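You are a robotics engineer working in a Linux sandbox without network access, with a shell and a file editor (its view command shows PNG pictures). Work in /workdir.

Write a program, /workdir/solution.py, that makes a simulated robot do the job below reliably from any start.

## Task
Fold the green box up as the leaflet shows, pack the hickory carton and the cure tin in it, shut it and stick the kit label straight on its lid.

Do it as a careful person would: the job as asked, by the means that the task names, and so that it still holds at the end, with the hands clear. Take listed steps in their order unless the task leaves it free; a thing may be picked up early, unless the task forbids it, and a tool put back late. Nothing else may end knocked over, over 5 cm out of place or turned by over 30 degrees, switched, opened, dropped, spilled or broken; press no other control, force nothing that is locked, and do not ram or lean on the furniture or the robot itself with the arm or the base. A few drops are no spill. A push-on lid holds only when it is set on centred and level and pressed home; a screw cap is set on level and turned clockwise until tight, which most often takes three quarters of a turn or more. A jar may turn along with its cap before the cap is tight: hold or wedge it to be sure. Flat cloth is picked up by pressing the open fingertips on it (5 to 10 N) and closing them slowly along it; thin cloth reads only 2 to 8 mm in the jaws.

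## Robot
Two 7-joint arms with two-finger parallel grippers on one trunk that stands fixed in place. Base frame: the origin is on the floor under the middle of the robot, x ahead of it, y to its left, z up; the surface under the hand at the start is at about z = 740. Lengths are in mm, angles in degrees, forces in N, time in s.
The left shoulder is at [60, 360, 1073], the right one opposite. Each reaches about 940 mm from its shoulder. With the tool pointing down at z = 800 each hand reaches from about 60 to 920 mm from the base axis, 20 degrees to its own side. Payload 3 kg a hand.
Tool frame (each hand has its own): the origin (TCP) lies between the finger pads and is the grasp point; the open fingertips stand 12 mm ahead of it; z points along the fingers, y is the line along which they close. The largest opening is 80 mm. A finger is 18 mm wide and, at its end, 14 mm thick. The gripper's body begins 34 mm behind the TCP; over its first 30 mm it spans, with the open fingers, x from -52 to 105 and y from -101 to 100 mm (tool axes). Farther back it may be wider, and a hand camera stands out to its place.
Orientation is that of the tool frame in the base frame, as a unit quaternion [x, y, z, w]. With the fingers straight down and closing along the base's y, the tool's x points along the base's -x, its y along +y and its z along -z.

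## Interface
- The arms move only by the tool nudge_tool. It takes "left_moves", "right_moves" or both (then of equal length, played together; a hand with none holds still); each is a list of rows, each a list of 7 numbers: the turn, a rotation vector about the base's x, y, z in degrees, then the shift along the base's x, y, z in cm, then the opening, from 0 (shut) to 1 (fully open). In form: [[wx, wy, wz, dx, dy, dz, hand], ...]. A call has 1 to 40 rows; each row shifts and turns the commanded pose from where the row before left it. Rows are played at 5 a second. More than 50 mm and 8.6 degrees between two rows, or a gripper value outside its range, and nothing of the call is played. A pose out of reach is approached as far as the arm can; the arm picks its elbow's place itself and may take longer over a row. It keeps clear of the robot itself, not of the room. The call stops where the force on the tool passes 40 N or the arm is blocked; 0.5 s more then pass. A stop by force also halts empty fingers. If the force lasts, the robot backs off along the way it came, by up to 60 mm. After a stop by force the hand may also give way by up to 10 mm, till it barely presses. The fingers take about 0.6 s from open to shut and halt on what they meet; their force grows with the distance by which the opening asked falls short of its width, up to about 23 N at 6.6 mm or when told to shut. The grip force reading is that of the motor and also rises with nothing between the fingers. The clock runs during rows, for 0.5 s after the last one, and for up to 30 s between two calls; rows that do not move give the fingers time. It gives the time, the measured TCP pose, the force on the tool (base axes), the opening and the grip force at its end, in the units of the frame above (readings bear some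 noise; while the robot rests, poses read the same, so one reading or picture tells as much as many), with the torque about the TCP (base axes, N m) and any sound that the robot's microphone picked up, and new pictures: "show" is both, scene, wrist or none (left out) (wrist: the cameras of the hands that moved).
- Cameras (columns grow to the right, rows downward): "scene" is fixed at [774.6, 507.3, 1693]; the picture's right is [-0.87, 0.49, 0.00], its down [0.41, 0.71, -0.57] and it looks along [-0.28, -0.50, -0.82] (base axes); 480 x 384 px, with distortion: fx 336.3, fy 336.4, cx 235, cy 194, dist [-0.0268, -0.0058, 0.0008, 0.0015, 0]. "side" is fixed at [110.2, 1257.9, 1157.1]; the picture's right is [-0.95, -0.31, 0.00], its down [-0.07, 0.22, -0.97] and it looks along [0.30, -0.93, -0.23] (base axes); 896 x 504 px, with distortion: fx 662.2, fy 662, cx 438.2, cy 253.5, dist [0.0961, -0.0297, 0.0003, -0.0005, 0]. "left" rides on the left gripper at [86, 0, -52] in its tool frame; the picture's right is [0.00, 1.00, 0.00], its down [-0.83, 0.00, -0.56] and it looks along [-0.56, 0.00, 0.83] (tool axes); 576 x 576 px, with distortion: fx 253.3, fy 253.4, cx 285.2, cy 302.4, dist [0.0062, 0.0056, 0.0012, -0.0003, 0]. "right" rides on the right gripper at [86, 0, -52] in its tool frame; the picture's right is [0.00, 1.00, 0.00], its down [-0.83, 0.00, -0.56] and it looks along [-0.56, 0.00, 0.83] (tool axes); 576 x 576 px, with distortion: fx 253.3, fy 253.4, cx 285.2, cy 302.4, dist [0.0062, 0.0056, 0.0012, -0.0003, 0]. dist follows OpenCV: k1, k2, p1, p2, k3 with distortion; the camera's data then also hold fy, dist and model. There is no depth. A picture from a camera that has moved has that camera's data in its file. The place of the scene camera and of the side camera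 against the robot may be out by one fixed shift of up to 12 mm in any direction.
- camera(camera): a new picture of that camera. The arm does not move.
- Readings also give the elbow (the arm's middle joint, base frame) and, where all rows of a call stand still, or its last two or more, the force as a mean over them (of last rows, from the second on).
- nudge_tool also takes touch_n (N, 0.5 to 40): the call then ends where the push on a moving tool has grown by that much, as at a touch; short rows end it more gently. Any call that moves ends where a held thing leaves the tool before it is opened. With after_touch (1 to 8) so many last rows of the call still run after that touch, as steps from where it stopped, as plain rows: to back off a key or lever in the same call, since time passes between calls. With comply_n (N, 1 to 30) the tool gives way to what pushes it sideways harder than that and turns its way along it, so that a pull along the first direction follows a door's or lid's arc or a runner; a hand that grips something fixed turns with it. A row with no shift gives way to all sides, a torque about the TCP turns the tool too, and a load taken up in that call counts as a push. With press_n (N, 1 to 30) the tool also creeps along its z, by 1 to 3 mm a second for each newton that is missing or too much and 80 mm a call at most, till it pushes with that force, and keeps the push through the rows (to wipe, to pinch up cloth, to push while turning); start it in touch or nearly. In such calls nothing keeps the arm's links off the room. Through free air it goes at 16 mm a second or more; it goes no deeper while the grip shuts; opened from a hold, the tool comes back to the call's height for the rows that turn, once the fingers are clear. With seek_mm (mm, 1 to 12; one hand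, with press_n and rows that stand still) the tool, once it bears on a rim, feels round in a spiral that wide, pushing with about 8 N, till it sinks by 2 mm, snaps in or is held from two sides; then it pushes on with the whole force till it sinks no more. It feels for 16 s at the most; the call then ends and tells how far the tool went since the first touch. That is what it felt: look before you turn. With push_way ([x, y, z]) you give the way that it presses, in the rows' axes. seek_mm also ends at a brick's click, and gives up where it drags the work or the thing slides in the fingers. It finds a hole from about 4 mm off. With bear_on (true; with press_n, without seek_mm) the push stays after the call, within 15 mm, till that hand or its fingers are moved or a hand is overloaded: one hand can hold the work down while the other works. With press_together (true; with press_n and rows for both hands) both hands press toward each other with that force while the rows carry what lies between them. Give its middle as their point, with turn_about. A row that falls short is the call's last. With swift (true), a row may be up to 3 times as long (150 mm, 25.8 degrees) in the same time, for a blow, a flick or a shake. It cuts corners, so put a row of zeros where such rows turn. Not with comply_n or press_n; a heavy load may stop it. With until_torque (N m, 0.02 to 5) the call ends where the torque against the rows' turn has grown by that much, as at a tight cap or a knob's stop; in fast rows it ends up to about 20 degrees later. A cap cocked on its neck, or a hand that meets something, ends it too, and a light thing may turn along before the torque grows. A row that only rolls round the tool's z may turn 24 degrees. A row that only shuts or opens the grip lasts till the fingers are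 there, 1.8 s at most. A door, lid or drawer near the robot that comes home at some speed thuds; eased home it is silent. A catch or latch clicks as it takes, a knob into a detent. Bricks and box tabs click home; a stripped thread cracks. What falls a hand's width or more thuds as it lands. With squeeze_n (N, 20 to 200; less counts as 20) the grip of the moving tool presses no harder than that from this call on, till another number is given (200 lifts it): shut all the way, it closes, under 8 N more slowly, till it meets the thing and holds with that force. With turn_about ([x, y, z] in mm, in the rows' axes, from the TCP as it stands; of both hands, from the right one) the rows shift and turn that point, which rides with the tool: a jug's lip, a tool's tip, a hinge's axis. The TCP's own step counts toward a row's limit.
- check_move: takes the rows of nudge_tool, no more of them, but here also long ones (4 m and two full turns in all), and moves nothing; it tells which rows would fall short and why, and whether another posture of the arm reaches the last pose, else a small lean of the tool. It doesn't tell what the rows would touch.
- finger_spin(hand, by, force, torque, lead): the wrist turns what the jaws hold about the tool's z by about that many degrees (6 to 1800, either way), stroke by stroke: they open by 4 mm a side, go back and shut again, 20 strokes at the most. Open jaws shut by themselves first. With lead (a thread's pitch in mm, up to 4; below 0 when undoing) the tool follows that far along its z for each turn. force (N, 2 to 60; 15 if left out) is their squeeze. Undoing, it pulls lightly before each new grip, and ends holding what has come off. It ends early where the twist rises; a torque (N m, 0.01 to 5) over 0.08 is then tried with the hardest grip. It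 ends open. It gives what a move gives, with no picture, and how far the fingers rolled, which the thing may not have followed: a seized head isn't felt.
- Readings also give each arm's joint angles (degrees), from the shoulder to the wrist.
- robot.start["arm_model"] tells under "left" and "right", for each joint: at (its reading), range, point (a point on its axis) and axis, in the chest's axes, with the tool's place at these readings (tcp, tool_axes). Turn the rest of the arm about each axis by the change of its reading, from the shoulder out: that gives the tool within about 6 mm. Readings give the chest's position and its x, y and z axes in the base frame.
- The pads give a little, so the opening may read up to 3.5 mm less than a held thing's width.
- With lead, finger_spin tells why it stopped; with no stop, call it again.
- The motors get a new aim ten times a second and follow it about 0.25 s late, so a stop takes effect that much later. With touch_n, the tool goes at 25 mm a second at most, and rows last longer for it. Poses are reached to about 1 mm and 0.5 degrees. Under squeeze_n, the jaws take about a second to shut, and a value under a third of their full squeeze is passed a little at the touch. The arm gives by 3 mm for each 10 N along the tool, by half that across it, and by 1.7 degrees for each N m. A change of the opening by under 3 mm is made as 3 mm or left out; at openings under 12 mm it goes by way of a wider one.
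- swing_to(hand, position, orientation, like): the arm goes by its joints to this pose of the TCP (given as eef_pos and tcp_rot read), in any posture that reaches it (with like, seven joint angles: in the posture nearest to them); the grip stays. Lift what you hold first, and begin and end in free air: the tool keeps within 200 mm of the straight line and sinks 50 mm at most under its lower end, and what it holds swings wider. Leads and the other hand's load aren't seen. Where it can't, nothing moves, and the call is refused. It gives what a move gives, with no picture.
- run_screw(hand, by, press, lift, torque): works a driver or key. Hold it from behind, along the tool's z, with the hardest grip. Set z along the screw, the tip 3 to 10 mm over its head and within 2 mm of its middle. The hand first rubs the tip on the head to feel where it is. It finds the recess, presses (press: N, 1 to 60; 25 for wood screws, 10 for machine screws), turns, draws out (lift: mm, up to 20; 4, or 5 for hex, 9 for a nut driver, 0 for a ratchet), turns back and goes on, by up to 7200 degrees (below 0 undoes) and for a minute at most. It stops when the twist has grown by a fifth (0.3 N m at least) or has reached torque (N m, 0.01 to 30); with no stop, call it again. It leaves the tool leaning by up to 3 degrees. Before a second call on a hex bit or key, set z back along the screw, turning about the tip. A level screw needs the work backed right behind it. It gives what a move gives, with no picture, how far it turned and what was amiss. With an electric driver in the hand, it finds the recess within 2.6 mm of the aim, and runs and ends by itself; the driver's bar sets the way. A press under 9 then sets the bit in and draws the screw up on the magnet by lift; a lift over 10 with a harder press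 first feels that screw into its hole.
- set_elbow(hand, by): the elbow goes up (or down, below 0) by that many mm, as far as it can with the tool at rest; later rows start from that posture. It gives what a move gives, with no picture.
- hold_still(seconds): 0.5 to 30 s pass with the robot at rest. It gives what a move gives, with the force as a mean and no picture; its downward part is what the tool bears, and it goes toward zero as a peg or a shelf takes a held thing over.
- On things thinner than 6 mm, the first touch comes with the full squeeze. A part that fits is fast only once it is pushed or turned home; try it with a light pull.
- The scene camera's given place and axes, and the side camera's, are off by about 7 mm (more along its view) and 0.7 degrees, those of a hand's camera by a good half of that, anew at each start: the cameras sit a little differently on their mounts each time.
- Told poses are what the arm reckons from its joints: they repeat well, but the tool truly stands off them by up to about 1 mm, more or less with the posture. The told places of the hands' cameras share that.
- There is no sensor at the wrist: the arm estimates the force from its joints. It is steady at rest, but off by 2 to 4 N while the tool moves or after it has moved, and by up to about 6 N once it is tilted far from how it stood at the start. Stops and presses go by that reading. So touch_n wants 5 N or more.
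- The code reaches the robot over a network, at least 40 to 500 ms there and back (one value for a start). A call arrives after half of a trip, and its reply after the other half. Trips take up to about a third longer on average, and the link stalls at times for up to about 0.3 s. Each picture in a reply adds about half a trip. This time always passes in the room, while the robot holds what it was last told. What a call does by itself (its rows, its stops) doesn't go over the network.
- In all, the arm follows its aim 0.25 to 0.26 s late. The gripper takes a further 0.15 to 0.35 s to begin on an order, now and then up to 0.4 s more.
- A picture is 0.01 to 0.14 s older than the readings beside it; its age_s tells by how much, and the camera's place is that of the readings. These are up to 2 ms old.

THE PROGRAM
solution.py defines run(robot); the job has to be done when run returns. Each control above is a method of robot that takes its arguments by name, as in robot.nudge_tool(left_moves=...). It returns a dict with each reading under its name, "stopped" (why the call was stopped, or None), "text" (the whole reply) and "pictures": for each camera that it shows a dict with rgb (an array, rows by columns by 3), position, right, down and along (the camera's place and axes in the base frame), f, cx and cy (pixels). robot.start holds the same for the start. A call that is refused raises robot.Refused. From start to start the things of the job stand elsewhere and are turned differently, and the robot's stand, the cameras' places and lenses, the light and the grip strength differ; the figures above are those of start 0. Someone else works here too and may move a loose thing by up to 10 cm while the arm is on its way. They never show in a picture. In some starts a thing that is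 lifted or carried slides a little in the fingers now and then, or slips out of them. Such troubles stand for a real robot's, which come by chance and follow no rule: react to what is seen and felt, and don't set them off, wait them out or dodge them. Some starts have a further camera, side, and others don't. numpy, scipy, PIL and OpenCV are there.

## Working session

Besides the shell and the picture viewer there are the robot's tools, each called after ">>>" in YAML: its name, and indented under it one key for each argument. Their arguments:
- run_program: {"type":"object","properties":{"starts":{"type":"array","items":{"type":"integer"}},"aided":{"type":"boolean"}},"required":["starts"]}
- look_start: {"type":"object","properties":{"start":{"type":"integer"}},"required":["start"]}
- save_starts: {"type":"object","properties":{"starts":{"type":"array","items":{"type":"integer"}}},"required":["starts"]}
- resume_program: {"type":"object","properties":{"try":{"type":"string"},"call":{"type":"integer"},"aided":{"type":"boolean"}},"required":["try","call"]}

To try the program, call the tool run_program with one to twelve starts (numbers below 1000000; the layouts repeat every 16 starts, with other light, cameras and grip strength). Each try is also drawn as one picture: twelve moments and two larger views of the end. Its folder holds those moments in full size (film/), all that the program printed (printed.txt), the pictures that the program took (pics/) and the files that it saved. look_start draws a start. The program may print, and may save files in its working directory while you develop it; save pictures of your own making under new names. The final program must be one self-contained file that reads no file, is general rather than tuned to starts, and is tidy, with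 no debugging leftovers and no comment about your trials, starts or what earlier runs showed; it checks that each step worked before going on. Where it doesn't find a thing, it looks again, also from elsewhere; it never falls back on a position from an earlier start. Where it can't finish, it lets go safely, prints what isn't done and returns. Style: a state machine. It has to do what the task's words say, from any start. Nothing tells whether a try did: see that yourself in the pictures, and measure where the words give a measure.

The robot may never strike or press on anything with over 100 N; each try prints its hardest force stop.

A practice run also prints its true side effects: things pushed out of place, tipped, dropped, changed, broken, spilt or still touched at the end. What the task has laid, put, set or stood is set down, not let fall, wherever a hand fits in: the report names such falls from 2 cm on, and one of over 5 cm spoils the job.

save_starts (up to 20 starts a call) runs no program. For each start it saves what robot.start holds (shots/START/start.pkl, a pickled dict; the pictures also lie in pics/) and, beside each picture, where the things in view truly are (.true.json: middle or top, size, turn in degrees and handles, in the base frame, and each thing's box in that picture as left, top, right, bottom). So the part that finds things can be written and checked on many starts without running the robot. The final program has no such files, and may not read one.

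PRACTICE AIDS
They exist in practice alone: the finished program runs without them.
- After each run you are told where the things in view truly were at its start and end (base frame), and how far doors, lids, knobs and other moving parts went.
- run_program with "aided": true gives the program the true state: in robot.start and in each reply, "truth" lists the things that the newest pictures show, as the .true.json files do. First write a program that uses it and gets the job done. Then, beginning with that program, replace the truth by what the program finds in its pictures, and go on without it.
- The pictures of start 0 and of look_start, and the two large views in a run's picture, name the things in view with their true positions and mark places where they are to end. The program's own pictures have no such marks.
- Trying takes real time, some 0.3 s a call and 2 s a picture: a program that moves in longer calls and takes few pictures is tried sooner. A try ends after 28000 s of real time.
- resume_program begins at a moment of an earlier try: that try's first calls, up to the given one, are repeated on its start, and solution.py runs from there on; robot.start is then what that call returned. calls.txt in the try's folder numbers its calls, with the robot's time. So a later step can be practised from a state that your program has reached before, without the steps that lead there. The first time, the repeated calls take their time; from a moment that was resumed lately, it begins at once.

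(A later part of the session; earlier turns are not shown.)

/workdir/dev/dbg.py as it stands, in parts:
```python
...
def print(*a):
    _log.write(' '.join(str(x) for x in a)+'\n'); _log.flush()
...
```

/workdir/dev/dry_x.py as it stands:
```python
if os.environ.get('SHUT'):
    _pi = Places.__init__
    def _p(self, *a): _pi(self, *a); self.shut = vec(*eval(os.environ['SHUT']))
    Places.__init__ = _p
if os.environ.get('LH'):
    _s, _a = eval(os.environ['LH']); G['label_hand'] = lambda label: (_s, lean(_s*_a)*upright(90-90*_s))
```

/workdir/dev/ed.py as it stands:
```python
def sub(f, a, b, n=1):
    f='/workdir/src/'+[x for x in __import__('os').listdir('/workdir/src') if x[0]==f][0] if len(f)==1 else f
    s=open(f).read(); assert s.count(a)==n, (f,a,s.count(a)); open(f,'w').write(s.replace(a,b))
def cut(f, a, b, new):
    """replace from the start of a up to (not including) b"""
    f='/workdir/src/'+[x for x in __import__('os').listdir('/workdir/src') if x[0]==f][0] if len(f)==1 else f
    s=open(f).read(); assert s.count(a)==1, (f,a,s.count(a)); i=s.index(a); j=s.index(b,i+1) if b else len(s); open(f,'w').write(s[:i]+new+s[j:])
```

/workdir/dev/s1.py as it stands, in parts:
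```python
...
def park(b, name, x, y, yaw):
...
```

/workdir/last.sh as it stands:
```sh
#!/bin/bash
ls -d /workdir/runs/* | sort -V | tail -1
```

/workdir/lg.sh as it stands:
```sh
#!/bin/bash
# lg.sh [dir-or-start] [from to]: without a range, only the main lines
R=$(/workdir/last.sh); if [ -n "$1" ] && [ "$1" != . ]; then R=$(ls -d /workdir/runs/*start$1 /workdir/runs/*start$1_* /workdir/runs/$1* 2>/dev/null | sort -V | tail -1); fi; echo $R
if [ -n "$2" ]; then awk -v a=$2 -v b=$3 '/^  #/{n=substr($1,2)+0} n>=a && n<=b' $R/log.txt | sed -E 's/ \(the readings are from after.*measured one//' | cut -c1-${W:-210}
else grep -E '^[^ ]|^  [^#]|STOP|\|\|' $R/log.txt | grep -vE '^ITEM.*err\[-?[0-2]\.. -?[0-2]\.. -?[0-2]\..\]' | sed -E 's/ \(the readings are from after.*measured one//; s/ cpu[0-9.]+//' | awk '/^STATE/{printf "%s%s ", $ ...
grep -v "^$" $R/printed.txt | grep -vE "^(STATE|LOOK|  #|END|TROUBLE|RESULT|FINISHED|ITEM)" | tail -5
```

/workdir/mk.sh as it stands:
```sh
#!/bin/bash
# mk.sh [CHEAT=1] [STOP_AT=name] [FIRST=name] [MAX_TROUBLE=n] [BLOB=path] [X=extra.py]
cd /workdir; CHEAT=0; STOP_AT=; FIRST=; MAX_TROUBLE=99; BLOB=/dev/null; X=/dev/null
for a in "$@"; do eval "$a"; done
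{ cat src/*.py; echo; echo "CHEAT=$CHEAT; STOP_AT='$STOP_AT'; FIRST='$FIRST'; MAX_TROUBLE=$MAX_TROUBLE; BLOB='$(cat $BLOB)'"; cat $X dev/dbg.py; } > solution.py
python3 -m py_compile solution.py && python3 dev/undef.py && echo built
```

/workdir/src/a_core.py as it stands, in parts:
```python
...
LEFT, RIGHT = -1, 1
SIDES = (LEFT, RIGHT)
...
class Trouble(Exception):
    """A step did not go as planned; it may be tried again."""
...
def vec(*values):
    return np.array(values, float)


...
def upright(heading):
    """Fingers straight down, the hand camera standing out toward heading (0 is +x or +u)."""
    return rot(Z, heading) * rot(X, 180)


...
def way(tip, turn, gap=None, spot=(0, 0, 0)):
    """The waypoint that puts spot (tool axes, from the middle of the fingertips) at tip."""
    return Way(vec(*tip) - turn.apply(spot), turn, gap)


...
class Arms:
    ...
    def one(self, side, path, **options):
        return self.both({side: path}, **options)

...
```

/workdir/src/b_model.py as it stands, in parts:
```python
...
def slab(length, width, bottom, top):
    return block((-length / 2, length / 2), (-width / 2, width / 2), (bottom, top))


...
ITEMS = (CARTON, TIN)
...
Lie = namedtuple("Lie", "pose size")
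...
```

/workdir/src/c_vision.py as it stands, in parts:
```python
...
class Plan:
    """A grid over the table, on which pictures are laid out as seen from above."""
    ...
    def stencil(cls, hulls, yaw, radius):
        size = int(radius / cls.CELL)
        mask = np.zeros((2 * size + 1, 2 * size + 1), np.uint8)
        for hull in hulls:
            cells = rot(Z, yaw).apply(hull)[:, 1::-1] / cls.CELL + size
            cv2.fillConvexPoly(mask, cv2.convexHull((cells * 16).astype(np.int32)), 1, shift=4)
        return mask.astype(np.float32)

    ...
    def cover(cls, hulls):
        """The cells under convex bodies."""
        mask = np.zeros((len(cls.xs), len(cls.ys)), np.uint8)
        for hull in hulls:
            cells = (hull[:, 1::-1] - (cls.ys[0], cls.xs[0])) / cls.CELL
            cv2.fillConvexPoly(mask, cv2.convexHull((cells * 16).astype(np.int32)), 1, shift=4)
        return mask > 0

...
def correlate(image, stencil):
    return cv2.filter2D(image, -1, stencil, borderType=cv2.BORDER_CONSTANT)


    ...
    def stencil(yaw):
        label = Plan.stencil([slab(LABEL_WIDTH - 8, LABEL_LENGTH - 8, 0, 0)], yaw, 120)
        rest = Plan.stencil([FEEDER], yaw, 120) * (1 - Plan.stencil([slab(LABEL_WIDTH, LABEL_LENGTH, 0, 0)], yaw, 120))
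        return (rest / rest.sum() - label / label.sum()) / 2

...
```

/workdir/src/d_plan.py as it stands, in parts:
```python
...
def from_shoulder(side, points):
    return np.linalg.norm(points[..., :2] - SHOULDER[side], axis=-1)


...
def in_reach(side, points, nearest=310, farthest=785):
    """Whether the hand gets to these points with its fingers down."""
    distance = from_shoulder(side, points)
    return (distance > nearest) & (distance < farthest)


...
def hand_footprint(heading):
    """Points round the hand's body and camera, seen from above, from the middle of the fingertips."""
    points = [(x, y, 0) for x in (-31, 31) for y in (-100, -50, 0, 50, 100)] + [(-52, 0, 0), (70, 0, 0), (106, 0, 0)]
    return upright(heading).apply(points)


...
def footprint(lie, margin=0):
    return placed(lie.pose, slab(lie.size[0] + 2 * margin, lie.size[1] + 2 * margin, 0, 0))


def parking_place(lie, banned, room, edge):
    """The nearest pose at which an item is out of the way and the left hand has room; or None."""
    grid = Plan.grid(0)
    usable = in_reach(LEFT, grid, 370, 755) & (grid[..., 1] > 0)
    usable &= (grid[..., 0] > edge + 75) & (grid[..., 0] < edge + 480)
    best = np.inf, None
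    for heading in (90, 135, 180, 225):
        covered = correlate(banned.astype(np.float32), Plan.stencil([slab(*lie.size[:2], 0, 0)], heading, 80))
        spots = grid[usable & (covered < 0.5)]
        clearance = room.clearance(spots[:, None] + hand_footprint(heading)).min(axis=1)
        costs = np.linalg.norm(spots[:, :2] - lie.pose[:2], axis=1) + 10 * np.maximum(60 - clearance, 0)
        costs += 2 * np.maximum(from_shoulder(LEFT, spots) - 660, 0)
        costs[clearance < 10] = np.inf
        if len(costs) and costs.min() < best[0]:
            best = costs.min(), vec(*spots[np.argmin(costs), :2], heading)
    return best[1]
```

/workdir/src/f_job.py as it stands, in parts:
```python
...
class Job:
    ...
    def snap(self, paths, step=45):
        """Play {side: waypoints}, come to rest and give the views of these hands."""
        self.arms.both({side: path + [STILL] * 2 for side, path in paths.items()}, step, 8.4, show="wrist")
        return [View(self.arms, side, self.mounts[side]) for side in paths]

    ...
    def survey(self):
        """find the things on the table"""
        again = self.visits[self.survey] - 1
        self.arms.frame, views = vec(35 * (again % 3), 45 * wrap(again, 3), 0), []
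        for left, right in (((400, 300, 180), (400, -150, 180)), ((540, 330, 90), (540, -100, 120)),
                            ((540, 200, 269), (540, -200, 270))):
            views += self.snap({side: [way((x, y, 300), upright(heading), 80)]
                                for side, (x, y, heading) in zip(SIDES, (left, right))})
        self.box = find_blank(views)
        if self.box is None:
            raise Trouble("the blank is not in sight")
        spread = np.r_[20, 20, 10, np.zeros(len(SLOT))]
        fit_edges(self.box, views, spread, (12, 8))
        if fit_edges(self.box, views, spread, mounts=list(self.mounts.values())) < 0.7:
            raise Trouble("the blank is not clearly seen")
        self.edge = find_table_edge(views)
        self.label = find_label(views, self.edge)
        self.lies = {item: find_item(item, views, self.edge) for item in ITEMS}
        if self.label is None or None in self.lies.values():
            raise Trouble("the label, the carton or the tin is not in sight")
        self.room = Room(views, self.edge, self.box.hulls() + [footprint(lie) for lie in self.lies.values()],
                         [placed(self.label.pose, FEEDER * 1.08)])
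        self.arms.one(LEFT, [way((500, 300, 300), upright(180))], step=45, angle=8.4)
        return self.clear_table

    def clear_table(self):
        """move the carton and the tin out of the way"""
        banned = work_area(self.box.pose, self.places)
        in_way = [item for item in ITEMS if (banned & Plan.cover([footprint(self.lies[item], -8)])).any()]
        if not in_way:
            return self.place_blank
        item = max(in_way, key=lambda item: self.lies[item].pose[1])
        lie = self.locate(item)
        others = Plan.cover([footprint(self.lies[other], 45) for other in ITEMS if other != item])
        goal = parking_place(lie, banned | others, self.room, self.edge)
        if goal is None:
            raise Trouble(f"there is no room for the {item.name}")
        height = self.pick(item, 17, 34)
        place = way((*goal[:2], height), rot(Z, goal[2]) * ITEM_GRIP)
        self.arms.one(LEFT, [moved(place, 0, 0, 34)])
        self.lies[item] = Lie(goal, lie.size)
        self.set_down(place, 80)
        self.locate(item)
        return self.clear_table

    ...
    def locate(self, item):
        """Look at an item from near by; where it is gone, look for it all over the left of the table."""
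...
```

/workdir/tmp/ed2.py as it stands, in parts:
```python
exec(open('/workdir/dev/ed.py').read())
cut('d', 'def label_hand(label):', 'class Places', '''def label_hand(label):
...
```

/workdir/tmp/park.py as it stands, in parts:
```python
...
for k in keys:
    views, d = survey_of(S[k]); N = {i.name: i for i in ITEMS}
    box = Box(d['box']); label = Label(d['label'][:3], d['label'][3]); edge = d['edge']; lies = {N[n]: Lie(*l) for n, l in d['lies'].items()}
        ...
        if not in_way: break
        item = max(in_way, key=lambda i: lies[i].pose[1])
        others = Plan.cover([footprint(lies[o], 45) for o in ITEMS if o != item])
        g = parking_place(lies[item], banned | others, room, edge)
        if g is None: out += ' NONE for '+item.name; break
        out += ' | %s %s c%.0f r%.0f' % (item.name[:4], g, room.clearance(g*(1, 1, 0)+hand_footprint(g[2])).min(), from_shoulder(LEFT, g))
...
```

View /workdir/tmp/a.png

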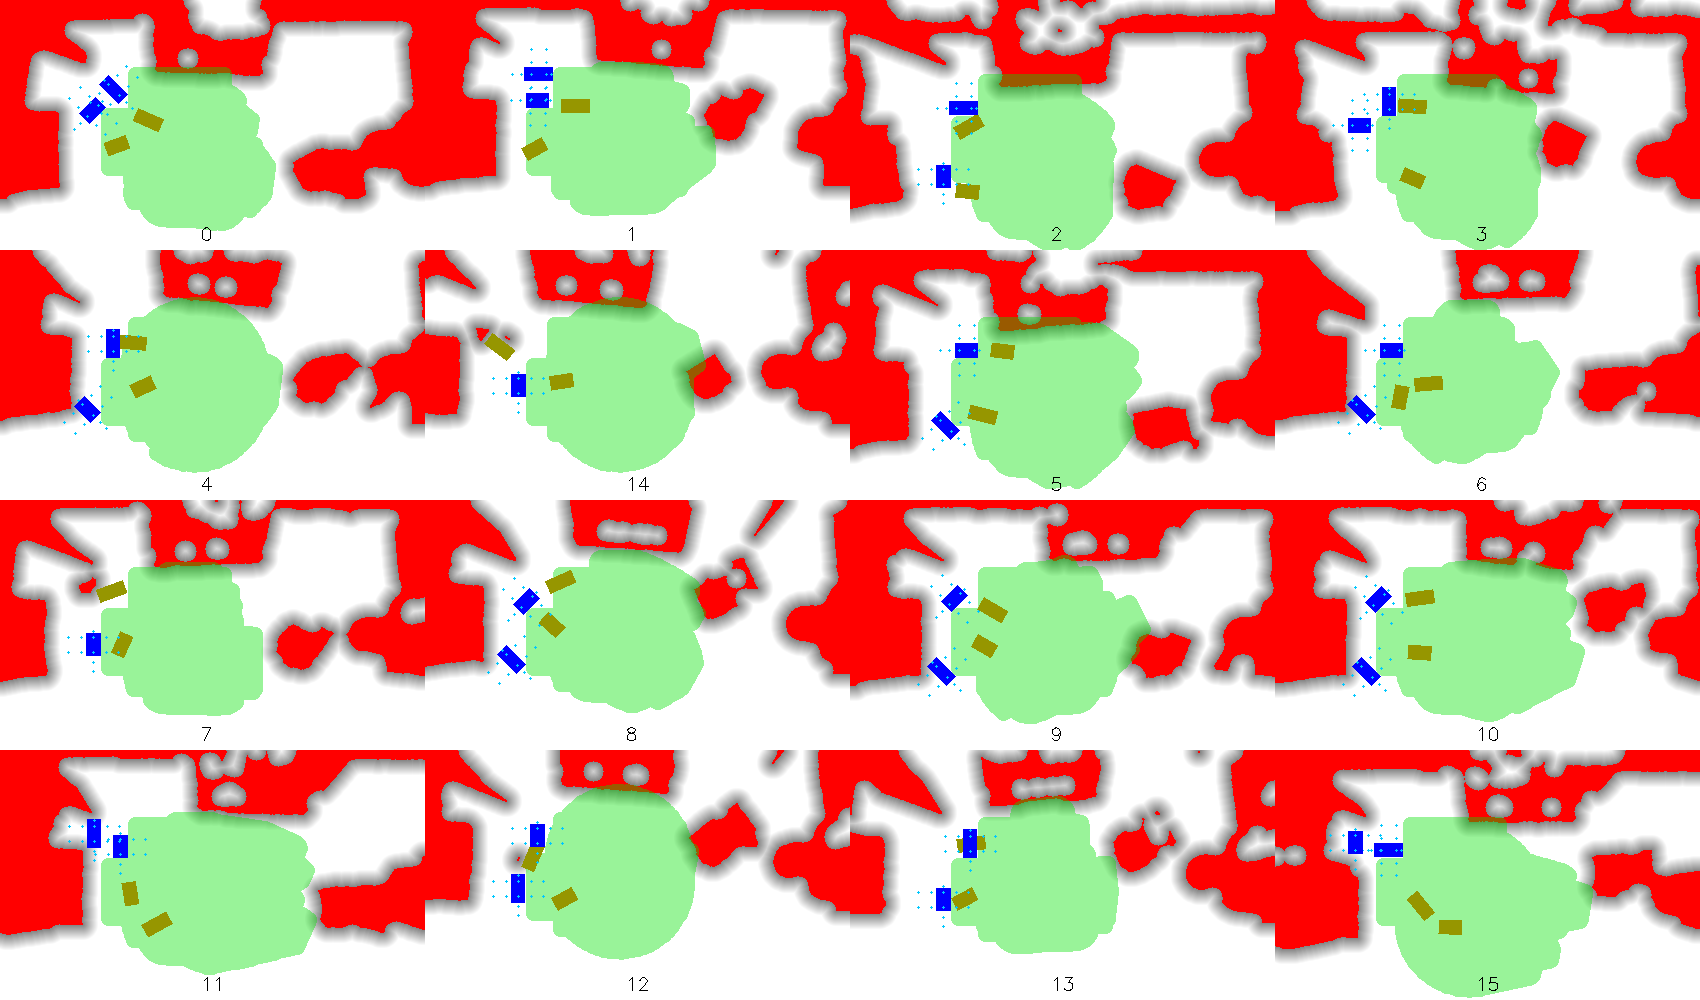

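```bash
cd /workdir && python3 - <<'E'
exec(open('/workdir/dev/ed.py').read())
cut('d', "def parking_place(", None, '''def parking_place(lies, banned, room, edge):
    """The cost of parking these items in turn, near by and with room for the left hand, and the first one's pose."""
    if not lies:
        return 0, None
    (start, size), *rest = lies
    grid = Plan.grid(0)
    usable = in_reach(LEFT, grid, 370, 755) & (grid[..., 1] > 0)
    usable &= (grid[..., 0] > edge + 75) & (grid[..., 0] < edge + 480)
    taken = (banned | Plan.cover([footprint(lie, 45) for lie in rest])).astype(np.float32)
    best = np.inf, None
    for heading in (90, 135, 180, 225):
        spots = grid[usable & (correlate(taken, Plan.stencil([slab(*size[:2], 0, 0)], heading, 80)) < 0.5)]
        back = start * (1, 1, 0) - spots
        clearance = np.min([room.clearance((spots + share * back)[:, None] + hand_footprint(heading)).min(axis=1)
                            for share in (0, 0.15, 0.3)], axis=0)
        costs = np.linalg.norm(back, axis=1) + 10 * np.maximum(60 - clearance, 0)
        costs += 2 * np.maximum(from_shoulder(LEFT, spots) - 660, 0)
        costs[clearance < 5] = np.inf
        if len(costs):
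            pose = vec(*spots[np.argmin(costs), :2], heading)
            cost = costs.min() + parking_place(rest, banned | Plan.cover([footprint(Lie(pose, size), 45)]), room, edge)[0]
            if cost < best[0]:
                best = cost, pose
    return best
''')
sub('f', """        item = max(in_way, key=lambda item: self.lies[item].pose[1])
        lie = self.locate(item)
        others = Plan.cover([footprint(self.lies[other], 45) for other in ITEMS if other != item])
        goal = parking_place(lie, banned | others, self.room, self.edge)
""", """        item, *later = sorted(in_way, key=lambda item: -self.lies[item].pose[1])
        lie = self.locate(item)
        banned |= Plan.cover([footprint(self.lies[other], 45) for other in ITEMS if other not in in_way])
        _, goal = parking_place([lie] + [self.lies[other] for other in later], banned, self.room, self.edge)
""")
s=open('tmp/park.py').read()
s=s.replace("""        item = max(in_way, key=lambda i: lies[i].pose[1])
        others = Plan.cover([footprint(lies[o], 45) for o in ITEMS if o != item])
        g = parking_place(lies[item], banned | others, room, edge)
""","""        in_way.sort(key=lambda i: -lies[i].pose[1]); item = in_way[0]
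        others = Plan.cover([footprint(lies[o], 45) for o in ITEMS if o not in in_way])
        g = parking_place([lies[i] for i in in_way], banned | others, room, edge)[1]
""")
open('tmp/park.py','w').write(s)
E
time python3 tmp/park.py all | cut -c1-130
```

```text
112 L0  | cure [396. 520. 225.] c55 r372 | hick [724. 416. 180.] c69 r666 | cages 1:0 1:0 1:0 1:0 1:0
  0 L0  | cure [660. 524. 135.] c61 r622 | hick [748. 444. 225.] c78 r693 | cages 1:0 1:0 1:0 1:0 1:0
128 L0  | cure [656. 528. 135.] c61 r619 | hick [740. 444. 225.] c81 r685 | cages 1:0 1:0 1:0 1:0 1:0
144 L0  | cure [656. 528. 135.] c61 r619 | hick [740. 444. 225.] c79 r685 | cages 1:0 1:0 1:0 1:0 1:0
176 L0  | cure [656. 528. 135.] c61 r619 | hick [740. 444. 225.] c82 r685 | cages 1:0 1:0 1:0 1:0 1:0
192 L0  | cure [656. 528. 135.] c61 r619 | hick [740. 444. 225.] c82 r685 | cages 1:0 1:0 1:0 1:0 1:0Traceback (most recent call last):
  File "/workdir/tmp/park.py", line 6, in <module>
    box = Box(d['box']); label = Label(d['label'][:3], d['label'][3]); edge = d['edge']; lies = {N[n]: Lie(*l) for n, l in d['lies'].items()}
                                       ~~~~~~~~~~^^^^
TypeError: 'NoneType' object is not subscriptable

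real	0m6.219s
user	0m6.365s
sys	0m0.068s
```

```bash
cd /workdir && sed -i 's/^    views, d = survey_of(S\[k\]); N = {i.name: i for i in ITEMS}/    views, d = survey_of(S[k]); N = {i.name: i for i in ITEMS}\n    if d["label"] is None or None in d["lies"].values() or "edge" not in d: continue/' tmp/park.py && python3 tmp/park.py all | cut -c1-130
```

```text
112 L0  | cure [396. 520. 225.] c55 r372 | hick [724. 416. 180.] c69 r666 | cages 1:0 1:0 1:0 1:0 1:0
  0 L0  | cure [660. 524. 135.] c61 r622 | hick [748. 444. 225.] c78 r693 | cages 1:0 1:0 1:0 1:0 1:0
128 L0  | cure [656. 528. 135.] c61 r619 | hick [740. 444. 225.] c81 r685 | cages 1:0 1:0 1:0 1:0 1:0
144 L0  | cure [656. 528. 135.] c61 r619 | hick [740. 444. 225.] c79 r685 | cages 1:0 1:0 1:0 1:0 1:0
176 L0  | cure [656. 528. 135.] c61 r619 | hick [740. 444. 225.] c82 r685 | cages 1:0 1:0 1:0 1:0 1:0
192 L0  | cure [656. 528. 135.] c61 r619 | hick [740. 444. 225.] c82 r685 | cages 1:0 1:0 1:0 1:0 1:0
  1 L1  | cure [696. 440.  90.] c67 r641 | hick [800. 444.  90.] c52 r745 | cages 1:0 1:0 1:0 1:0 1:0
177 L1  | cure [680. 504. 135.] c50 r637 | hick [788. 444. 225.] c39 r733 | cages 1:0 1:0 1:0 1:0 1:0
193 L1  | cure [696. 444.  90.] c65 r642 | hick [800. 444.  90.] c125 r745 | cages 1:0 1:0 1:0 1:0 1:0
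  2 L2  | cure [392. 524. 180.] c70 r370 | hick [664. 444.  90.] c113 r610 | cages 1:0 1:0 1:0 1:0 1:0
114 L2  | cure [392. 524. 180.] c80 r370 | hick [664. 444.  90.] c105 r610 | cages 1:0 1:0 1:0 1:0 1:0
130 L2  | cure [392. 524. 180.] c80 r370 | hick [664. 444.  90.] c95 r610 | cages 1:0 1:0 1:0 1:0 1:0
146 L2  | cure [392. 524. 180.] c76 r370 | hick [660. 444.  90.] c113 r606 | cages 1:0 1:0 1:0 1:0 1:0
178 L2  | cure [392. 524. 180.] c79 r370 | hick [664. 444.  90.] c109 r610 | cages 1:0 1:0 1:0 1:0 1:0
194 L2  | cure [392. 524. 180.] c65 r370 | hick [664. 444.  90.] c86 r610 | cages 1:0 1:0 1:0 1:0 1:0
163 L3  | hick [692. 440. 180.] c109 r637 | cure [480. 524. 180.] c48 r451 | cages 1:0 1:0 1:0 1:0 1:0
179 L3  | hick [692. 440. 180.] c119 r637 | cure [692. 544. 180.] c71 r658 | cages 1:0 1:0 1:0 1:0 1:0
195 L3  | hick [692. 440. 180.] c133 r637 | cure [612. 544. 180.] c60 r582 | cages 1:0 1:0 1:0 1:0 1:0
164 L4  | hick [724. 444. 135.] c66 r669 | cure [464. 548. 225.] c19 r446 | cages 2:0 2:0 2:0 2:0 2:0
180 L4  | hick [724. 444. 180.] c68 r669 | cure [480. 548. 225.] c11 r460 | cages 2:0 2:0 2:0 2:0 2:0
196 L4  | hick [724. 444. 180.] c68 r669 | cure [460. 548. 225.] c21 r442 | cages 2:0 2:0 2:0 2:0 2:0
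117 L5  | hick [396. 516. 225.] c60 r370 | cure [696. 448.  90.] c103 r642 | cages 1:0 1:0 1:0 1:0 1:0
  5 L5  | hick [396. 516. 225.] c52 r370 | cure [696. 448.  90.] c109 r642 | cages 1:0 1:0 1:0 1:0 1:0
133 L5  | hick [396. 516. 225.] c55 r370 | cure [696. 448.  90.] c109 r642 | cages 1:0 1:0 1:0 1:0 1:0
149 L5  | hick [396. 516. 225.] c52 r370 | cure [696. 448.  90.] c109 r642 | cages 1:0 1:0 1:0 1:0 1:0
181 L5  | hick [396. 516. 225.] c56 r370 | cure [696. 448.  90.] c66 r642 | cages 1:0 1:0 1:0 1:0 1:0
197 L5  | hick [396. 516. 225.] c56 r370 | cure [700. 440.  90.] c101 r645 | cages 1:0 1:0 1:0 1:0 1:0
166 L6  | cure [696. 432.  90.] c70 r640 | hick [800. 444.  90.] c84 r745 | cages 1:0 1:0 1:0 1:0 1:0
182 L6  | cure [696. 432.  90.] c74 r640 | hick [800. 444.  90.] c64 r745 | cages 1:0 1:0 1:0 1:0 1:0
198 L6  | cure [696. 432.  90.] c74 r640 | hick [460. 552. 225.] c12 r444 | cages 1:0 1:0 1:0 1:0 1:0
167 L7  | cure [520. 524. 180.] c88 r488 | cages 1:0 1:0 1:0 1:0 1:0
183 L7  | cure [520. 524. 180.] c88 r488 | cages 1:0 1:0 1:0 1:0 1:0
199 L7  | cure [520. 524. 180.] c95 r488 | cages 1:0 1:0 1:0 1:0 1:0
168 L8  | cure [680. 504. 135.] c60 r637 | cages 1:0 1:0 1:0 1:0 1:0
  8 L8  | cure [704. 504. 225.] c71 r660 | hick [788. 444. 225.] c74 r733 | cages 1:0 1:0 1:0 1:0 1:0
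184 L8  | cure [704. 504. 225.] c64 r660 | hick [788. 444. 225.] c65 r733 | cages 1:0 1:0 1:0 1:0 1:0
200 L8  | cure [704. 504. 225.] c67 r660 | hick [788. 444. 225.] c63 r733 | cages 1:0 1:0 1:0 1:0 1:0
169 L9  | cure [708. 476. 135.] c61 r658 | hick [412. 532. 225.] c23 r392 | cages 1:0 1:0 1:0 1:0 1:0
185 L9  | cure [736. 452. 180.] c61 r682 | hick [600. 552.  90.] c23 r573 | cages 1:0 1:0 1:0 1:0 1:0
201 L9  | cure [704. 480. 135.] c57 r655 | hick [412. 532. 225.] c27 r392 | cages 1:0 1:0 1:0 1:0 1:0
 10 L10 | cure [716. 456. 180.] c59 r663 | hick [788. 560. 180.] c44 r755 | cages 1:0 1:0 1:0 1:0 1:0
170 L10 | cure [704. 472.  90.] c41 r654 | hick [808. 444.  90.] c42 r753 | cages 1:0 1:0 1:0 1:0 1:0
202 L10 | cure [696. 468.  90.] c41 r645 | hick [800. 444.  90.] c50 r745 | cages 1:0 1:0 1:0 1:0 1:0
 11 L11 NONE for cure tin | cages 1:0 1:0 1:0 1:0 1:0
171 L11 | cure [720. 440. 135.] c53 r665 | hick [800. 504. 135.] c11 r754 | cages 1:0 1:0 1:0 1:0 1:0
203 L11 | cure [712. 416. 180.] c52 r654 | hick [796. 520. 180.] c12 r753 | cages 1:0 1:0 1:0 1:0 1:0
 12 L12 | hick [716. 476.  90.] c13 r666 | cure [512. 524. 180.] c88 r481 | cages 2:73 3:0 3:0 3:0 3:0
124 L12 | hick [712. 532.  90.] c20 r674 | cure [512. 524. 180.] c92 r481 | cages 2:73 3:0 3:0 3:0 3:0
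140 L12 | hick [512. 524. 180.] c96 r481 | cure [512. 652. 225.] c31 r538 | cages 2:76 3:0 3:0 3:0 3:0
172 L12 | hick [512. 524. 180.] c94 r481 | cure [660. 528. 180.] c11 r623 | cages 2:78 2:78 3:0 3:0 3:0
188 L12 | hick [512. 524. 180.] c88 r481 | cure [680. 540. 135.] c22 r646 | cages 2:73 3:59 3:0 3:0 3:0
204 L12 | hick [788. 440. 180.] c80 r732 | cure [512. 524. 180.] c92 r481 | cages 2:75 3:0 3:0 3:0 3:0
 13 L13 | cure [500. 524. 180.] c138 r470 | hick [724. 416. 180.] c117 r666 | cages 1:0 1:0 1:0 1:0 1:0
173 L13 | cure [500. 548. 135.] c123 r478 | hick [592. 600. 135.] c72 r584 | cages 1:0 1:0 1:0 1:0 1:0
205 L13 | cure [500. 524. 180.] c132 r470 | hick [724. 416. 180.] c90 r666 | cages 1:0 1:0 1:0 1:0 1:0
 14 L14 | cure [712. 444. 180.] c102 r657 | cages 4:0 4:0 4:0 4:0 4:0
174 L14 | cure [548. 524. 180.] c62 r515 | cages 4:0 4:0 4:0 4:0 4:0
190 L14 | cure [560. 524. 180.] c133 r526 | cages 4:0 4:0 4:0 4:0 4:0
206 L14 | cure [556. 524. 180.] c136 r522 | cages 4:0 4:0 4:0 4:0 4:0
 15 L15 | hick [724. 416. 180.] c106 r666 | cure [760. 520. 180.] c76 r718 | cages 2:0 3:0 3:0 3:0 2:74
175 L15 | hick [724. 416. 180.] c69 r666 | cure [760. 520. 180.] c48 r718 | cages 2:0 3:0 3:0 3:0 2:74
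207 L15 | hick [724. 416. 180.] c80 r666 | cure [744. 520. 180.] c39 r702 | cages 2:0 3:0 3:0 3:0 2:74
```

```bash
cd /workdir && python3 tmp/park.py 11 171 203 12 172 188 180 198 185 169 170 177 | cut -c1-130
```

```text
 11 L11 NONE for cure tin | cages 1:0 1:0 1:0 1:0 1:0
171 L11 | cure [720. 440. 135.] c53 r665 | hick [800. 504. 135.] c11 r754 | cages 1:0 1:0 1:0 1:0 1:0
203 L11 | cure [712. 416. 180.] c52 r654 | hick [796. 520. 180.] c12 r753 | cages 1:0 1:0 1:0 1:0 1:0
 12 L12 | hick [716. 476.  90.] c13 r666 | cure [512. 524. 180.] c88 r481 | cages 2:73 3:0 3:0 3:0 3:0
172 L12 | hick [512. 524. 180.] c94 r481 | cure [660. 528. 180.] c11 r623 | cages 2:78 2:78 3:0 3:0 3:0
188 L12 | hick [512. 524. 180.] c88 r481 | cure [680. 540. 135.] c22 r646 | cages 2:73 3:59 3:0 3:0 3:0
180 L4  | hick [724. 444. 180.] c68 r669 | cure [480. 548. 225.] c11 r460 | cages 2:0 2:0 2:0 2:0 2:0
198 L6  | cure [696. 432.  90.] c74 r640 | hick [460. 552. 225.] c12 r444 | cages 1:0 1:0 1:0 1:0 1:0
185 L9  | cure [736. 452. 180.] c61 r682 | hick [600. 552.  90.] c23 r573 | cages 1:0 1:0 1:0 1:0 1:0
169 L9  | cure [708. 476. 135.] c61 r658 | hick [412. 532. 225.] c23 r392 | cages 1:0 1:0 1:0 1:0 1:0
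170 L10 | cure [704. 472.  90.] c41 r654 | hick [808. 444.  90.] c42 r753 | cages 1:0 1:0 1:0 1:0 1:0
177 L1  | cure [680. 504. 135.] c50 r637 | hick [788. 444. 225.] c39 r733 | cages 1:0 1:0 1:0 1:0 1:0
```

View /workdir/tmp/a.png

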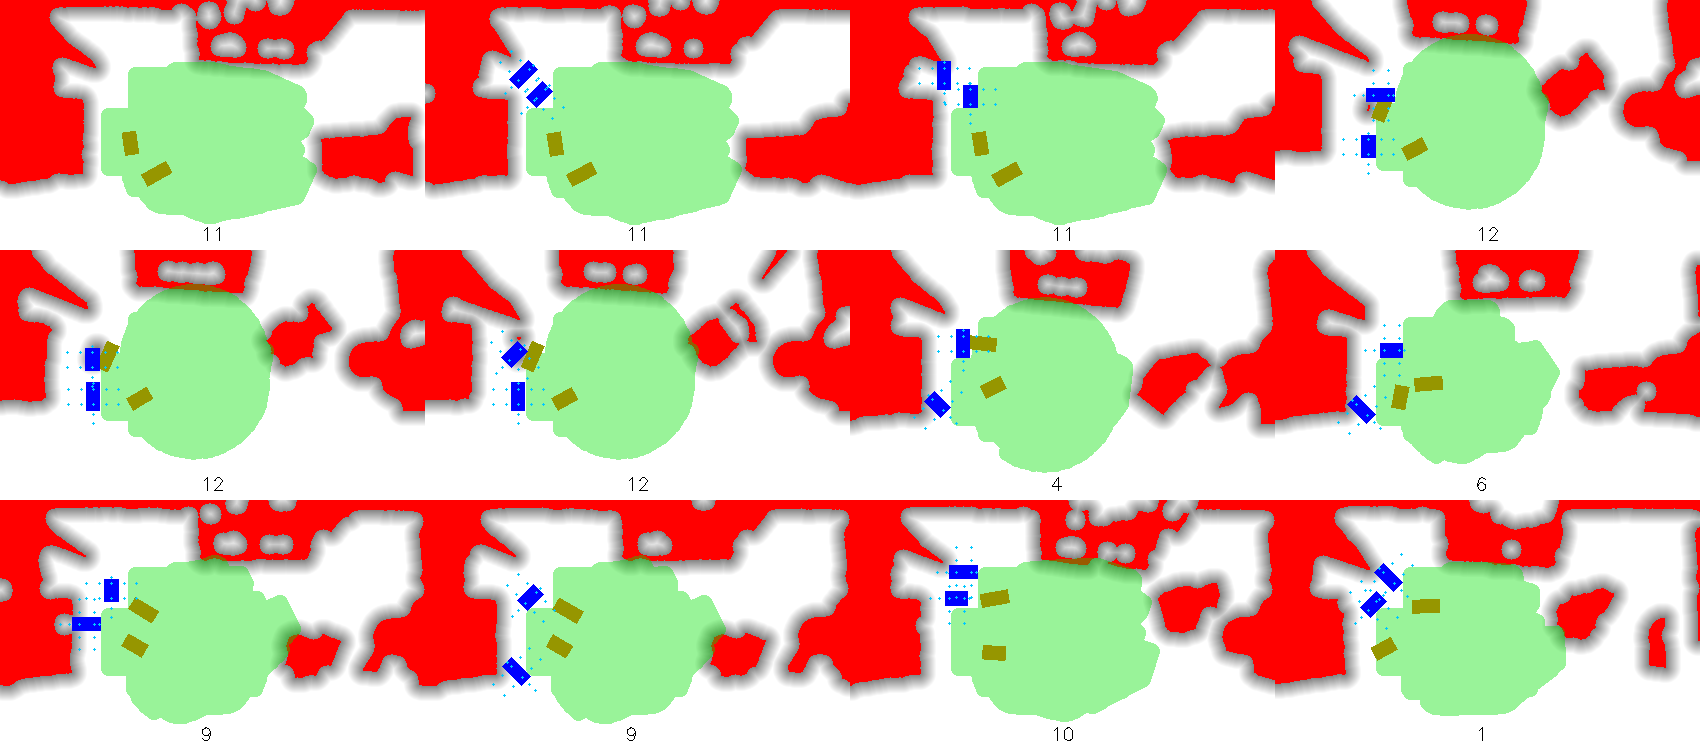

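```bash
cd /workdir && python3 - <<'E'
exec(open('/workdir/dev/ed.py').read())
sub('f', """        self.arms.one(LEFT, [way((500, 300, 300), upright(180))], step=45, angle=8.4)
""", "")
sub('f', """                                for side, (x, y, heading) in zip(SIDES, (left, right))})
""", """                                for side, (x, y, heading) in zip(SIDES, (left, right))})
        views += self.snap({LEFT: [way((580, 420, 300), upright(180))]})
""")
sub('f', """            raise Trouble(f"there is no room for the {item.name}")
""", """            print(f"No room is seen for the {item.name}.")
            return self.survey
""")
E
W=170 ./lg.sh 130_start202 34 66 | cut -c1-150
```

```text
/workdir/runs/130_start202
  #34 swing_to (array([-10, 10, 8, 130, 0, 50, -102]), array([-7, -15, -2, 130, 20, 70, -107]))
STATE raise_front #34 t=88
  #35 fold_front_wall:1228 t=93 | l[-69.7 64.6 110.1] F[0 2 0] g80.0 | r[29.3 -90.3 109.0] F[2 -1 2] g0.0 ##  box[-0 0] y0
  #36 prise_front_wall:1193 t=95 | r[6.1 -47.8 10.9] F[1 -2 1] g0.0 ##  box[-0 0] y0
  #37 prise_front_wall:1194 t=96 | r[4.9 -48.7 6.2] F[0 -1 1] g0.0 ##  box[-0 0] y0
  #38 prise_front_wall:1195 t=97 | r[5.1 -48.5 5.5] F[2 -2 5] g0.0 ##  box[-0 0] y0
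  #39 prise_front_wall:1197 t=99 | r[5.3 -152.2 12.2] F[1 -1 0] g0.0 J[-1 42 20 90 -3 88 18][30 37 23 127 -23 13 52] ##  box[-0 0] y0
  #40 hold_down:1128 t=100 | l[-40.1 7.7 14.1] F[1 2 -1] g80.0 ##  box[-0 0] y0
  #41 hold_down:1129 t=102 | l[-40.1 7.8 8.8] F[0 2 1] g80.0 TOUCH ##  box[-0 0] y0
  #42 hold_down:1131 t=104 | l[-40.1 7.7 8.4] F[-3 -5 25] g80.0 ##  box[-0 0] y0
  #43 prise_front_wall:1201 t=105 | (l F[-3 -5 25]) | r[4.9 -153.8 3.1] F[1 -1 5] g0.0 J[1 47 20 101 -3 73 20][31 38 22 126 -23 12 52] ##  box[-0 0] y
  #44 prise_front_wall:1204 t=106 | (l F[-1 -2 26]) | r[4.9 -142.4 3.3] F[2 -11 7] g0.0 J[1 47 20 101 -3 73 20][29 39 23 125 -23 13 51] ##  box[0 2] y
  #45 prise_front_wall:1211 t=111 | (l F[1 -0 24]) | r[4.5 -121.3 46.5] F[2 -1 -1] g0.0 ## F=8 box[0 3] y0
  #46 prise_front_wall:1216 t=113 | (l F[1 -0 25]) | r[6.0 -157.5 14.0] F[1 -1 0] g0.0 J[1 47 20 101 -3 73 20][30 36 23 128 -22 12 51] ## F=8 box[0 3]
  #47 prise_front_wall:1201 t=114 | (l F[1 -0 24]) | r[4.6 -151.9 3.1] F[-1 -1 5] g0.0 J[1 47 20 101 -3 73 20][32 38 21 126 -22 11 52] ## F=8 box[0 3]
  #48 prise_front_wall:1204 t=116 | (l F[1 0 24]) | r[5.1 -140.2 3.2] F[1 -8 6] g0.0 J[1 47 20 101 -3 73 20][30 39 22 125 -22 13 50] ## F=8 box[0 3] y
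  #49 prise_front_wall:1204 t=117 | (l F[1 0 24]) | r[5.1 -139.7 3.1] F[1 -11 7] g0.0 J[1 47 20 101 -3 73 20][30 39 22 125 -22 13 50] ## F=8 box[0 3] 
  #50 prise_front_wall:1211 t=121 | (l F[1 1 24]) | r[5.3 -119.7 43.8] F[1 -4 -2] g0.0 J[1 47 20 101 -3 73 20][25 34 26 125 -19 18 47] ## F=48 box[0 4
  #51 prise_front_wall:1216 t=123 | (l F[1 1 24]) | r[5.0 -153.5 16.4] F[1 -2 0] g0.0 J[1 47 20 101 -3 73 20][30 36 23 127 -24 13 53] ## F=20 box[0 4]
  #52 prise_front_wall:1201 t=125 | (l F[1 1 24]) | r[5.0 -149.1 3.1] F[1 -3 5] g0.0 J[1 47 20 101 -3 73 20][30 39 23 126 -24 12 52] ## F=20 box[0 4] 
  #53 prise_front_wall:1204 t=127 | (l F[-1 -2 29]) | r[4.8 -140.2 3.1] F[2 -14 4] g0.0 J[1 47 20 101 -3 73 20][29 39 23 124 -24 13 51] ## F=20 box[0 
  #54 prise_front_wall:1211 t=131 | (l F[-1 1 24]) | r[4.8 -118.2 43.4] F[0 -5 -2] g0.0 ## F=49 box[0 5] y0
  #55 prise_front_wall:1216 t=133 | (l F[-1 1 25]) | r[5.3 -154.7 14.5] F[1 0 2] g0.0 J[1 47 20 101 -3 73 20][30 36 23 127 -22 13 52] ## F=22 box[0 5]
TROUBLE raise_front the front wall does not come up
raise_front: the front wall does not come up
  #56 let_go:1614 t=139 | (l F[1 -1 26]) | r[356.3 -9.5 299.5] F[-1 -0 0] g36.0 ## F=22 box[514 119] y-92
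  #57 swing_to (array([42, 10, 8, 137, 0, 50, 18]), array([47, -14, 2, 137, 1, 56, 31]))
  #58 let_go:1614 t=146 | l[550.3 251.9 290.4] F[1 1 -1] g80.0 ## F=22 box[514 119] y-92
STATE raise_front #58 t=146
  #59 snap:1624 t=149 | l[-249.5 18.6 360.7] F[0 -0 1] g80.0 | r[250.4 19.3 360.5] F[-1 -1 -0] g80.0 ##  box[-2 5] y-2
LOOK #59 q=0.98 [514 119 -92] cpu2.7 err[0.3 -0.2 0.3] F=27 Lfe=-5(0) Rfe=-5(0)
  #60 swing_to (array([17, 10, 8, 127, 0, 50, -76]), array([26, -10, -6, 127, 21, 58, -80]))
  #61 fold_front_wall:1228 t=159 | l[-70.0 64.8 110.7] F[2 0 1] g80.0 | r[29.7 -90.9 111.0] F[2 1 3] g0.0 ## F=22 box[-0 -0] y-0
  #62 hold_down:1128 t=160 | l[-39.5 8.6 13.5] F[1 1 0] g80.0 ## F=22 box[-0 -0] y-0
  #63 hold_down:1129 t=162 | l[-39.7 7.7 8.8] F[1 -0 2] g80.0 TOUCH ## F=22 box[-0 -0] y-0
  #64 hold_down:1131 t=164 | l[-39.7 7.8 8.4] F[-2 -8 26] g80.0 ## F=22 box[-0 -0] y-0
  #65 fold_front_wall:1234 t=166 | (l F[-1 -8 24]) | r[55.2 -158.9 7.6] F[0 -1 1] g0.0 J[4 47 17 100 -1 73 19][70 31 -15 132 -52 12 110] ## F=22 box[-
  #66 fold_front_wall:1235 t=172 | (l F[-1 -4 25]) | r[55.9 -121.3 30.3] F[2 0 2] g0.0 J[4 47 17 100 -1 73 19][64 29 -13 131 -49 14 102] ## F=45 box[1
```

```bash
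cd /workdir && grep -l "left the tool" runs/1[0-3]*/log.txt | wc -l; grep -H -E "left the tool" runs/*/log.txt | grep -E "pick|pack|clear_table|set_down|snap" | grep -v TROUBLE | grep -v '^runs/[^:]*:[a-z]' | sed -E 's/ \(the readings.*##/ ##/' | cut -c1-200 | tail -30
```

```text
47
runs/107_start114/log.txt:  #22 clear_table:1529 t=63 | l[668.4 444.2 44.8] F[1 -2 1] g45.1 STOP: stopped in row 5 (left hand): the held thing left the tool; the commanded pose is now the measured one
runs/122_start172/log.txt:  #253 pick:1983 t=710 | l[548.9 523.5 106.4] F[0 0 0] g45.9 STOP: stopped in row 4 (left hand): the held thing left the tool; the commanded pose is now the measured one ##  
runs/122_start175/log.txt:  #21 pick:1983 t=60 | l[388.5 195.2 38.7] F[-1 0 2] g48.1 STOP: stopped in row 2 (left hand): the held thing left the tool; the commanded pose is now the measured one J[31 1
runs/127_start177/log.txt:  #10 pick:2012 t=29 | l[502.0 460.4 38.4] F[4 -2 0] g48.3 STOP: stopped in row 2 (left hand): the held thing left the tool; the commanded pose is now the measured one ##  bo
runs/127_start181/log.txt:  #22 clear_table:1698 t=60 | l[693.1 376.9 37.2] F[-0 -0 -1] g48.2 STOP: stopped in row 16 (left hand): the held thing left the tool; the commanded pose is now the measured 
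runs/129_start192/log.txt:  #11 clear_table:1727 t=32 | l[656.8 528.1 38.0] F[-2 0 4] g48.0 STOP: stopped in row 6 (left hand): the held thing left the tool; the commanded pose is now the measured one
runs/130_start201/log.txt:  #22 clear_table:1727 t=61 | l[651.4 329.6 37.2] F[0 0 -0] g46.5 STOP: stopped in row 1 (left hand): the held thing left the tool; the commanded pose is now the measured one
```

```bash
cd /workdir && grep -h "^TROUBLE" runs/1[2-3]*/log.txt | sed -E 's/row [0-9]+/row N/; s/ \(the readings.*//; s/[0-9.]+ mm/N mm/' | cut -c1-140 | sort | uniq -c | sort -rn | head -40
```

```text
     13 TROUBLE stick_label out of reach
     10 TROUBLE stick_label the box does not look as it should
      6 TROUBLE raise_front the front wall does not come up
      5 TROUBLE raise_back out of reach
      5 TROUBLE clear_table stopped in row N (left hand): the held thing left the tool; the commanded pose is now the measured one
      4 TROUBLE place_blank stopped in row N (left hand): the force on the tool passed its limit at 40 N
      4 TROUBLE pack out of reach
      3 TROUBLE roll_right stopped in row N (right hand): the force on the tool passed its limit at 46 N
      2 TROUBLE stick_label the label is still on its feeder
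      2 TROUBLE roll_right stopped in row N (right hand): the force on the tool passed its limit at 50 N
      2 TROUBLE roll_right stopped in row N (right hand): the force on the tool passed its limit at 49 N
      2 TROUBLE roll_right stopped in row N (right hand): the force on the tool passed its limit at 48 N
      2 TROUBLE roll_right stopped in row N (right hand): the force on the tool passed its limit at 45 N
      2 TROUBLE raise_front out of reach
      2 TROUBLE clear_table the cure tin is not in the jaws
      1 TROUBLE stick_label the right hand has met something
      1 TROUBLE roll_right stopped in row N (right hand): the force on the tool passed its limit at 57 N
      1 TROUBLE roll_right stopped in row N (right hand): the force on the tool passed its limit at 51 N
      1 TROUBLE roll_right stopped in row N (right hand): the force on the tool passed its limit at 44 N
      1 TROUBLE roll_right stopped in row N (right hand): the force on the tool passed its limit at 43 N
      1 TROUBLE roll_right stopped in row N (right hand): the force on the tool passed its limit at 42 N
      1 TROUBLE pack the left hand has met something
      1 TROUBLE pack the hickory carton is not in the jaws
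      1 TROUBLE pack stopped in row N (left hand): the held thing left the tool; the commanded pose is now the measured one
      1 TROUBLE fold_ears stopped in row N (left hand): the arm was blocked (arm near the other arm); the commanded pose is now the measured one
```

```bash
cd /workdir && ./mk.sh && python3 dev/dry.py 3 | cut -c1-170; W=260 ./lg.sh 129_start195 84 100 | cut -c1-260
```

```text
built
layout 3 calls 324 rows 2556 swings 13 time 673
  ease_in                        hands 999 arm 279 margin 11 l j4 err 1 j6 3r fast 7 
  place_blank                    hands 999 arm 286 margin 17 r j4 err 0 j6 7l fast 14 
  fold_front_wall                hands 999 arm 119 margin 0 r j7 err 33 j6 9r fast 22 l[-58 11 75 140 -6 57 22]
  pinch_front_wall<raise_back    hands 999 arm 371 margin 13 r j4 err 0 j6 8r fast 12 
  carry_box<bring_box            hands 999 arm 170 margin 13 l j4 err 0 j6 4r fast 3 
  unpinch<leave_front_wall       hands 999 arm 153 margin 3 l j4 err 1 j6 7r fast 11 
  fold_back_wall                 hands 999 arm 156 margin 3 l j4 err 1 j6 4r fast 8 
  hold_down<fold_back_wall       hands 999 arm 277 margin 25 r j4 err 0 j6 -0r fast 8 
  pinch_front_wall<fold_ears     hands 999 arm 350 margin 5 l j4 err 1 j6 3r fast 9 
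  fold_back_ear                  hands 999 arm 105 margin 22 l j4 err 1 j6 5l fast 15 
  fold_front_ear                 hands 999 arm  86 margin 4 l j4 err 1 j6 5l fast 14 
  pinch_front_wall<raise_sides   hands 999 arm 353 margin 5 l j4 err 1 j6 8l fast 9 
  raise_side_flap                FEEDER 26 r body
  raise_side_flap                hands 999 arm  72 margin 12 l j4 err 1 j6 11l fast 13 
  curl_side_flap                 FEEDER 20 r body
  curl_side_flap                 hands 999 arm  98 margin 17 l j4 err 1 j6 9r fast 7 
  seat_side_wall                 hands 999 arm  68 margin 19 l j4 err 1 j6 10l fast 9 
  leave_side_wall                hands 999 arm  85 margin 14 l j4 err 1 j6 12l fast 6 
  fold_wing                      hands 999 arm 179 margin 32 l j4 err 1 j6 6r fast 18 r[-28 45 65 125 87 19 -163]
  pinch_front_wall<fold_tuck     hands 999 arm 327 margin 4 l j4 err 1 j6 9l fast 10 
  shut_lid                       hands 999 arm  94 margin 23 l j4 err 1 j6 12l fast 12 
  lay_label                      hands 999 arm  80 margin 23 r j4 err 1 j6 16r fast 20 
  press_on_lid<lay_label         hands 999 arm  80 margin 58 l j7 err 1 j6 64l fast 4 
/workdir/runs/129_start195
  #84 crease_back_wall:1258 t=196 | r[60.4 -66.1 42.4] F[0 0 1] g2.8 J[-11 16 3 122 23 46 -114][59 28 1 130 21 14 -50] ## F=90 B=25 Lfe=-24 Rfe=-23 box[0 -0] y0
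  #85 unpinch:1148 t=200 | r[218.1 -101.7 131.4] F[-2 1 -1] g45.2 ## F=86 lid=3 Rfe=-23 box[0 -0] y0
  #86 fold_back_wall:1272 t=206 | l[33.7 315.7 156.8] F[1 1 -1] g0.0 | r[228.7 1.2 130.2] F[-1 1 1] g80.0 ## lid=3 Rfe=-23 box[0 -0] y0
  #87 hold_down:1128 t=207 | r[229.3 -0.2 13.7] F[-0 2 -0] g80.0 J[9 33 11 99 -14 40 28][42 25 3 141 54 9 -98] ## lid=3 Rfe=-23 box[0 -0] y0
  #88 hold_down:1129 t=209 | r[229.0 -0.1 5.4] F[-2 -0 1] g80.0 TOUCH J[9 33 11 99 -14 40 28][41 27 5 140 56 8 -99] ## lid=3 Rfe=-23 box[0 -0] y0
  #89 hold_down:1131 t=211 | r[228.9 0.1 4.9] F[0 -5 20] g79.6 J[9 33 11 99 -14 40 28][41 27 5 140 56 8 -100] ## lid=3 Rfe=-23 box[0 -0] y0
  #90 fold_back_wall:1275 t=213 | l[33.1 304.6 86.3] F[-1 12 5] g0.0 | (r F[2 -4 20]) ## B=25 lid=4 Rfe=-23 box[0 -3] y1
  #91 fold_back_wall:1276 t=218 | l[36.3 -42.2 194.8] F[1 1 0] g0.0 | (r F[0 -3 20]) J[16 -18 21 158 10 40 29][41 27 5 140 55 8 -100] || left hand out of reach, approached as far as the arm can: row 17 (row 17: the arm would meet the other arm; short by 4.0 mm
TROUBLE raise_back out of reach
raise_back: out of reach
  #92 let_go:1614 t=221 | l[369.1 207.1 300.4] F[2 -2 0] g36.0 | (r F[-3 -0 20]) ## F=86 B=50 lid=4 Rfe=-23 box[408 176] y-89
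  #93 let_go:1614 t=226 | r[411.5 -63.5 293.2] F[1 0 -1] g80.0 ## F=86 B=50 lid=4 Lfe=-24 Rfe=-23 box[408 176] y-89
STATE raise_back #93 t=226
  #94 snap:1624 t=229 | l[-250.0 19.4 359.7] F[1 2 -1] g79.6 | r[249.6 19.7 359.3] F[-2 1 -0] g80.0 ## Lfe=-24 Rfe=-23 box[0 -12] y1
LOOK #94 q=0.89 [408 176 -90] cpu0.9 err[-0.5 -0.3 -0.5] F=86 B=50 lid=4 Lfe=-25 Rfe=-24
  #95 swing_to (array([-18, 10, 8, 140, 0, 50, -96]), array([-17, -27, -2, 140, 19, 74, -116]))
  #96 swing_to (array([29, 10, 8, 138, 0, 50, -64]), array([33, -20, -2, 137, 21, 54, -69]))
  #97 fold_back_wall:1272 t=238 | l[35.4 243.4 245.6] F[0 1 -1] g0.0 | r[228.4 -0.5 130.9] F[-1 -2 2] g80.0 ## F=86 lid=4 Rfe=-23 box[-0 0] y1
  #98 hold_down:1128 t=240 | r[228.5 -0.6 13.5] F[-1 -0 1] g80.0 J[-17 19 40 112 -20 48 35][30 25 14 143 39 5 -87] ## F=86 lid=4 Rfe=-23 box[-0 0] y1
  #99 hold_down:1129 t=242 | r[229.8 0.1 5.1] F[1 1 1] g80.0 TOUCH J[-17 19 40 112 -20 48 35][29 27 15 143 39 4 -87] ## F=86 lid=4 Rfe=-23 box[-0 0] y1
  #100 hold_down:1131 t=244 | r[229.8 0.1 4.8] F[2 -3 20] g80.0 J[-17 19 40 112 -20 48 35][29 27 14 143 39 4 -87] ## F=86 lid=4 Rfe=-23 box[-0 0] y1
```

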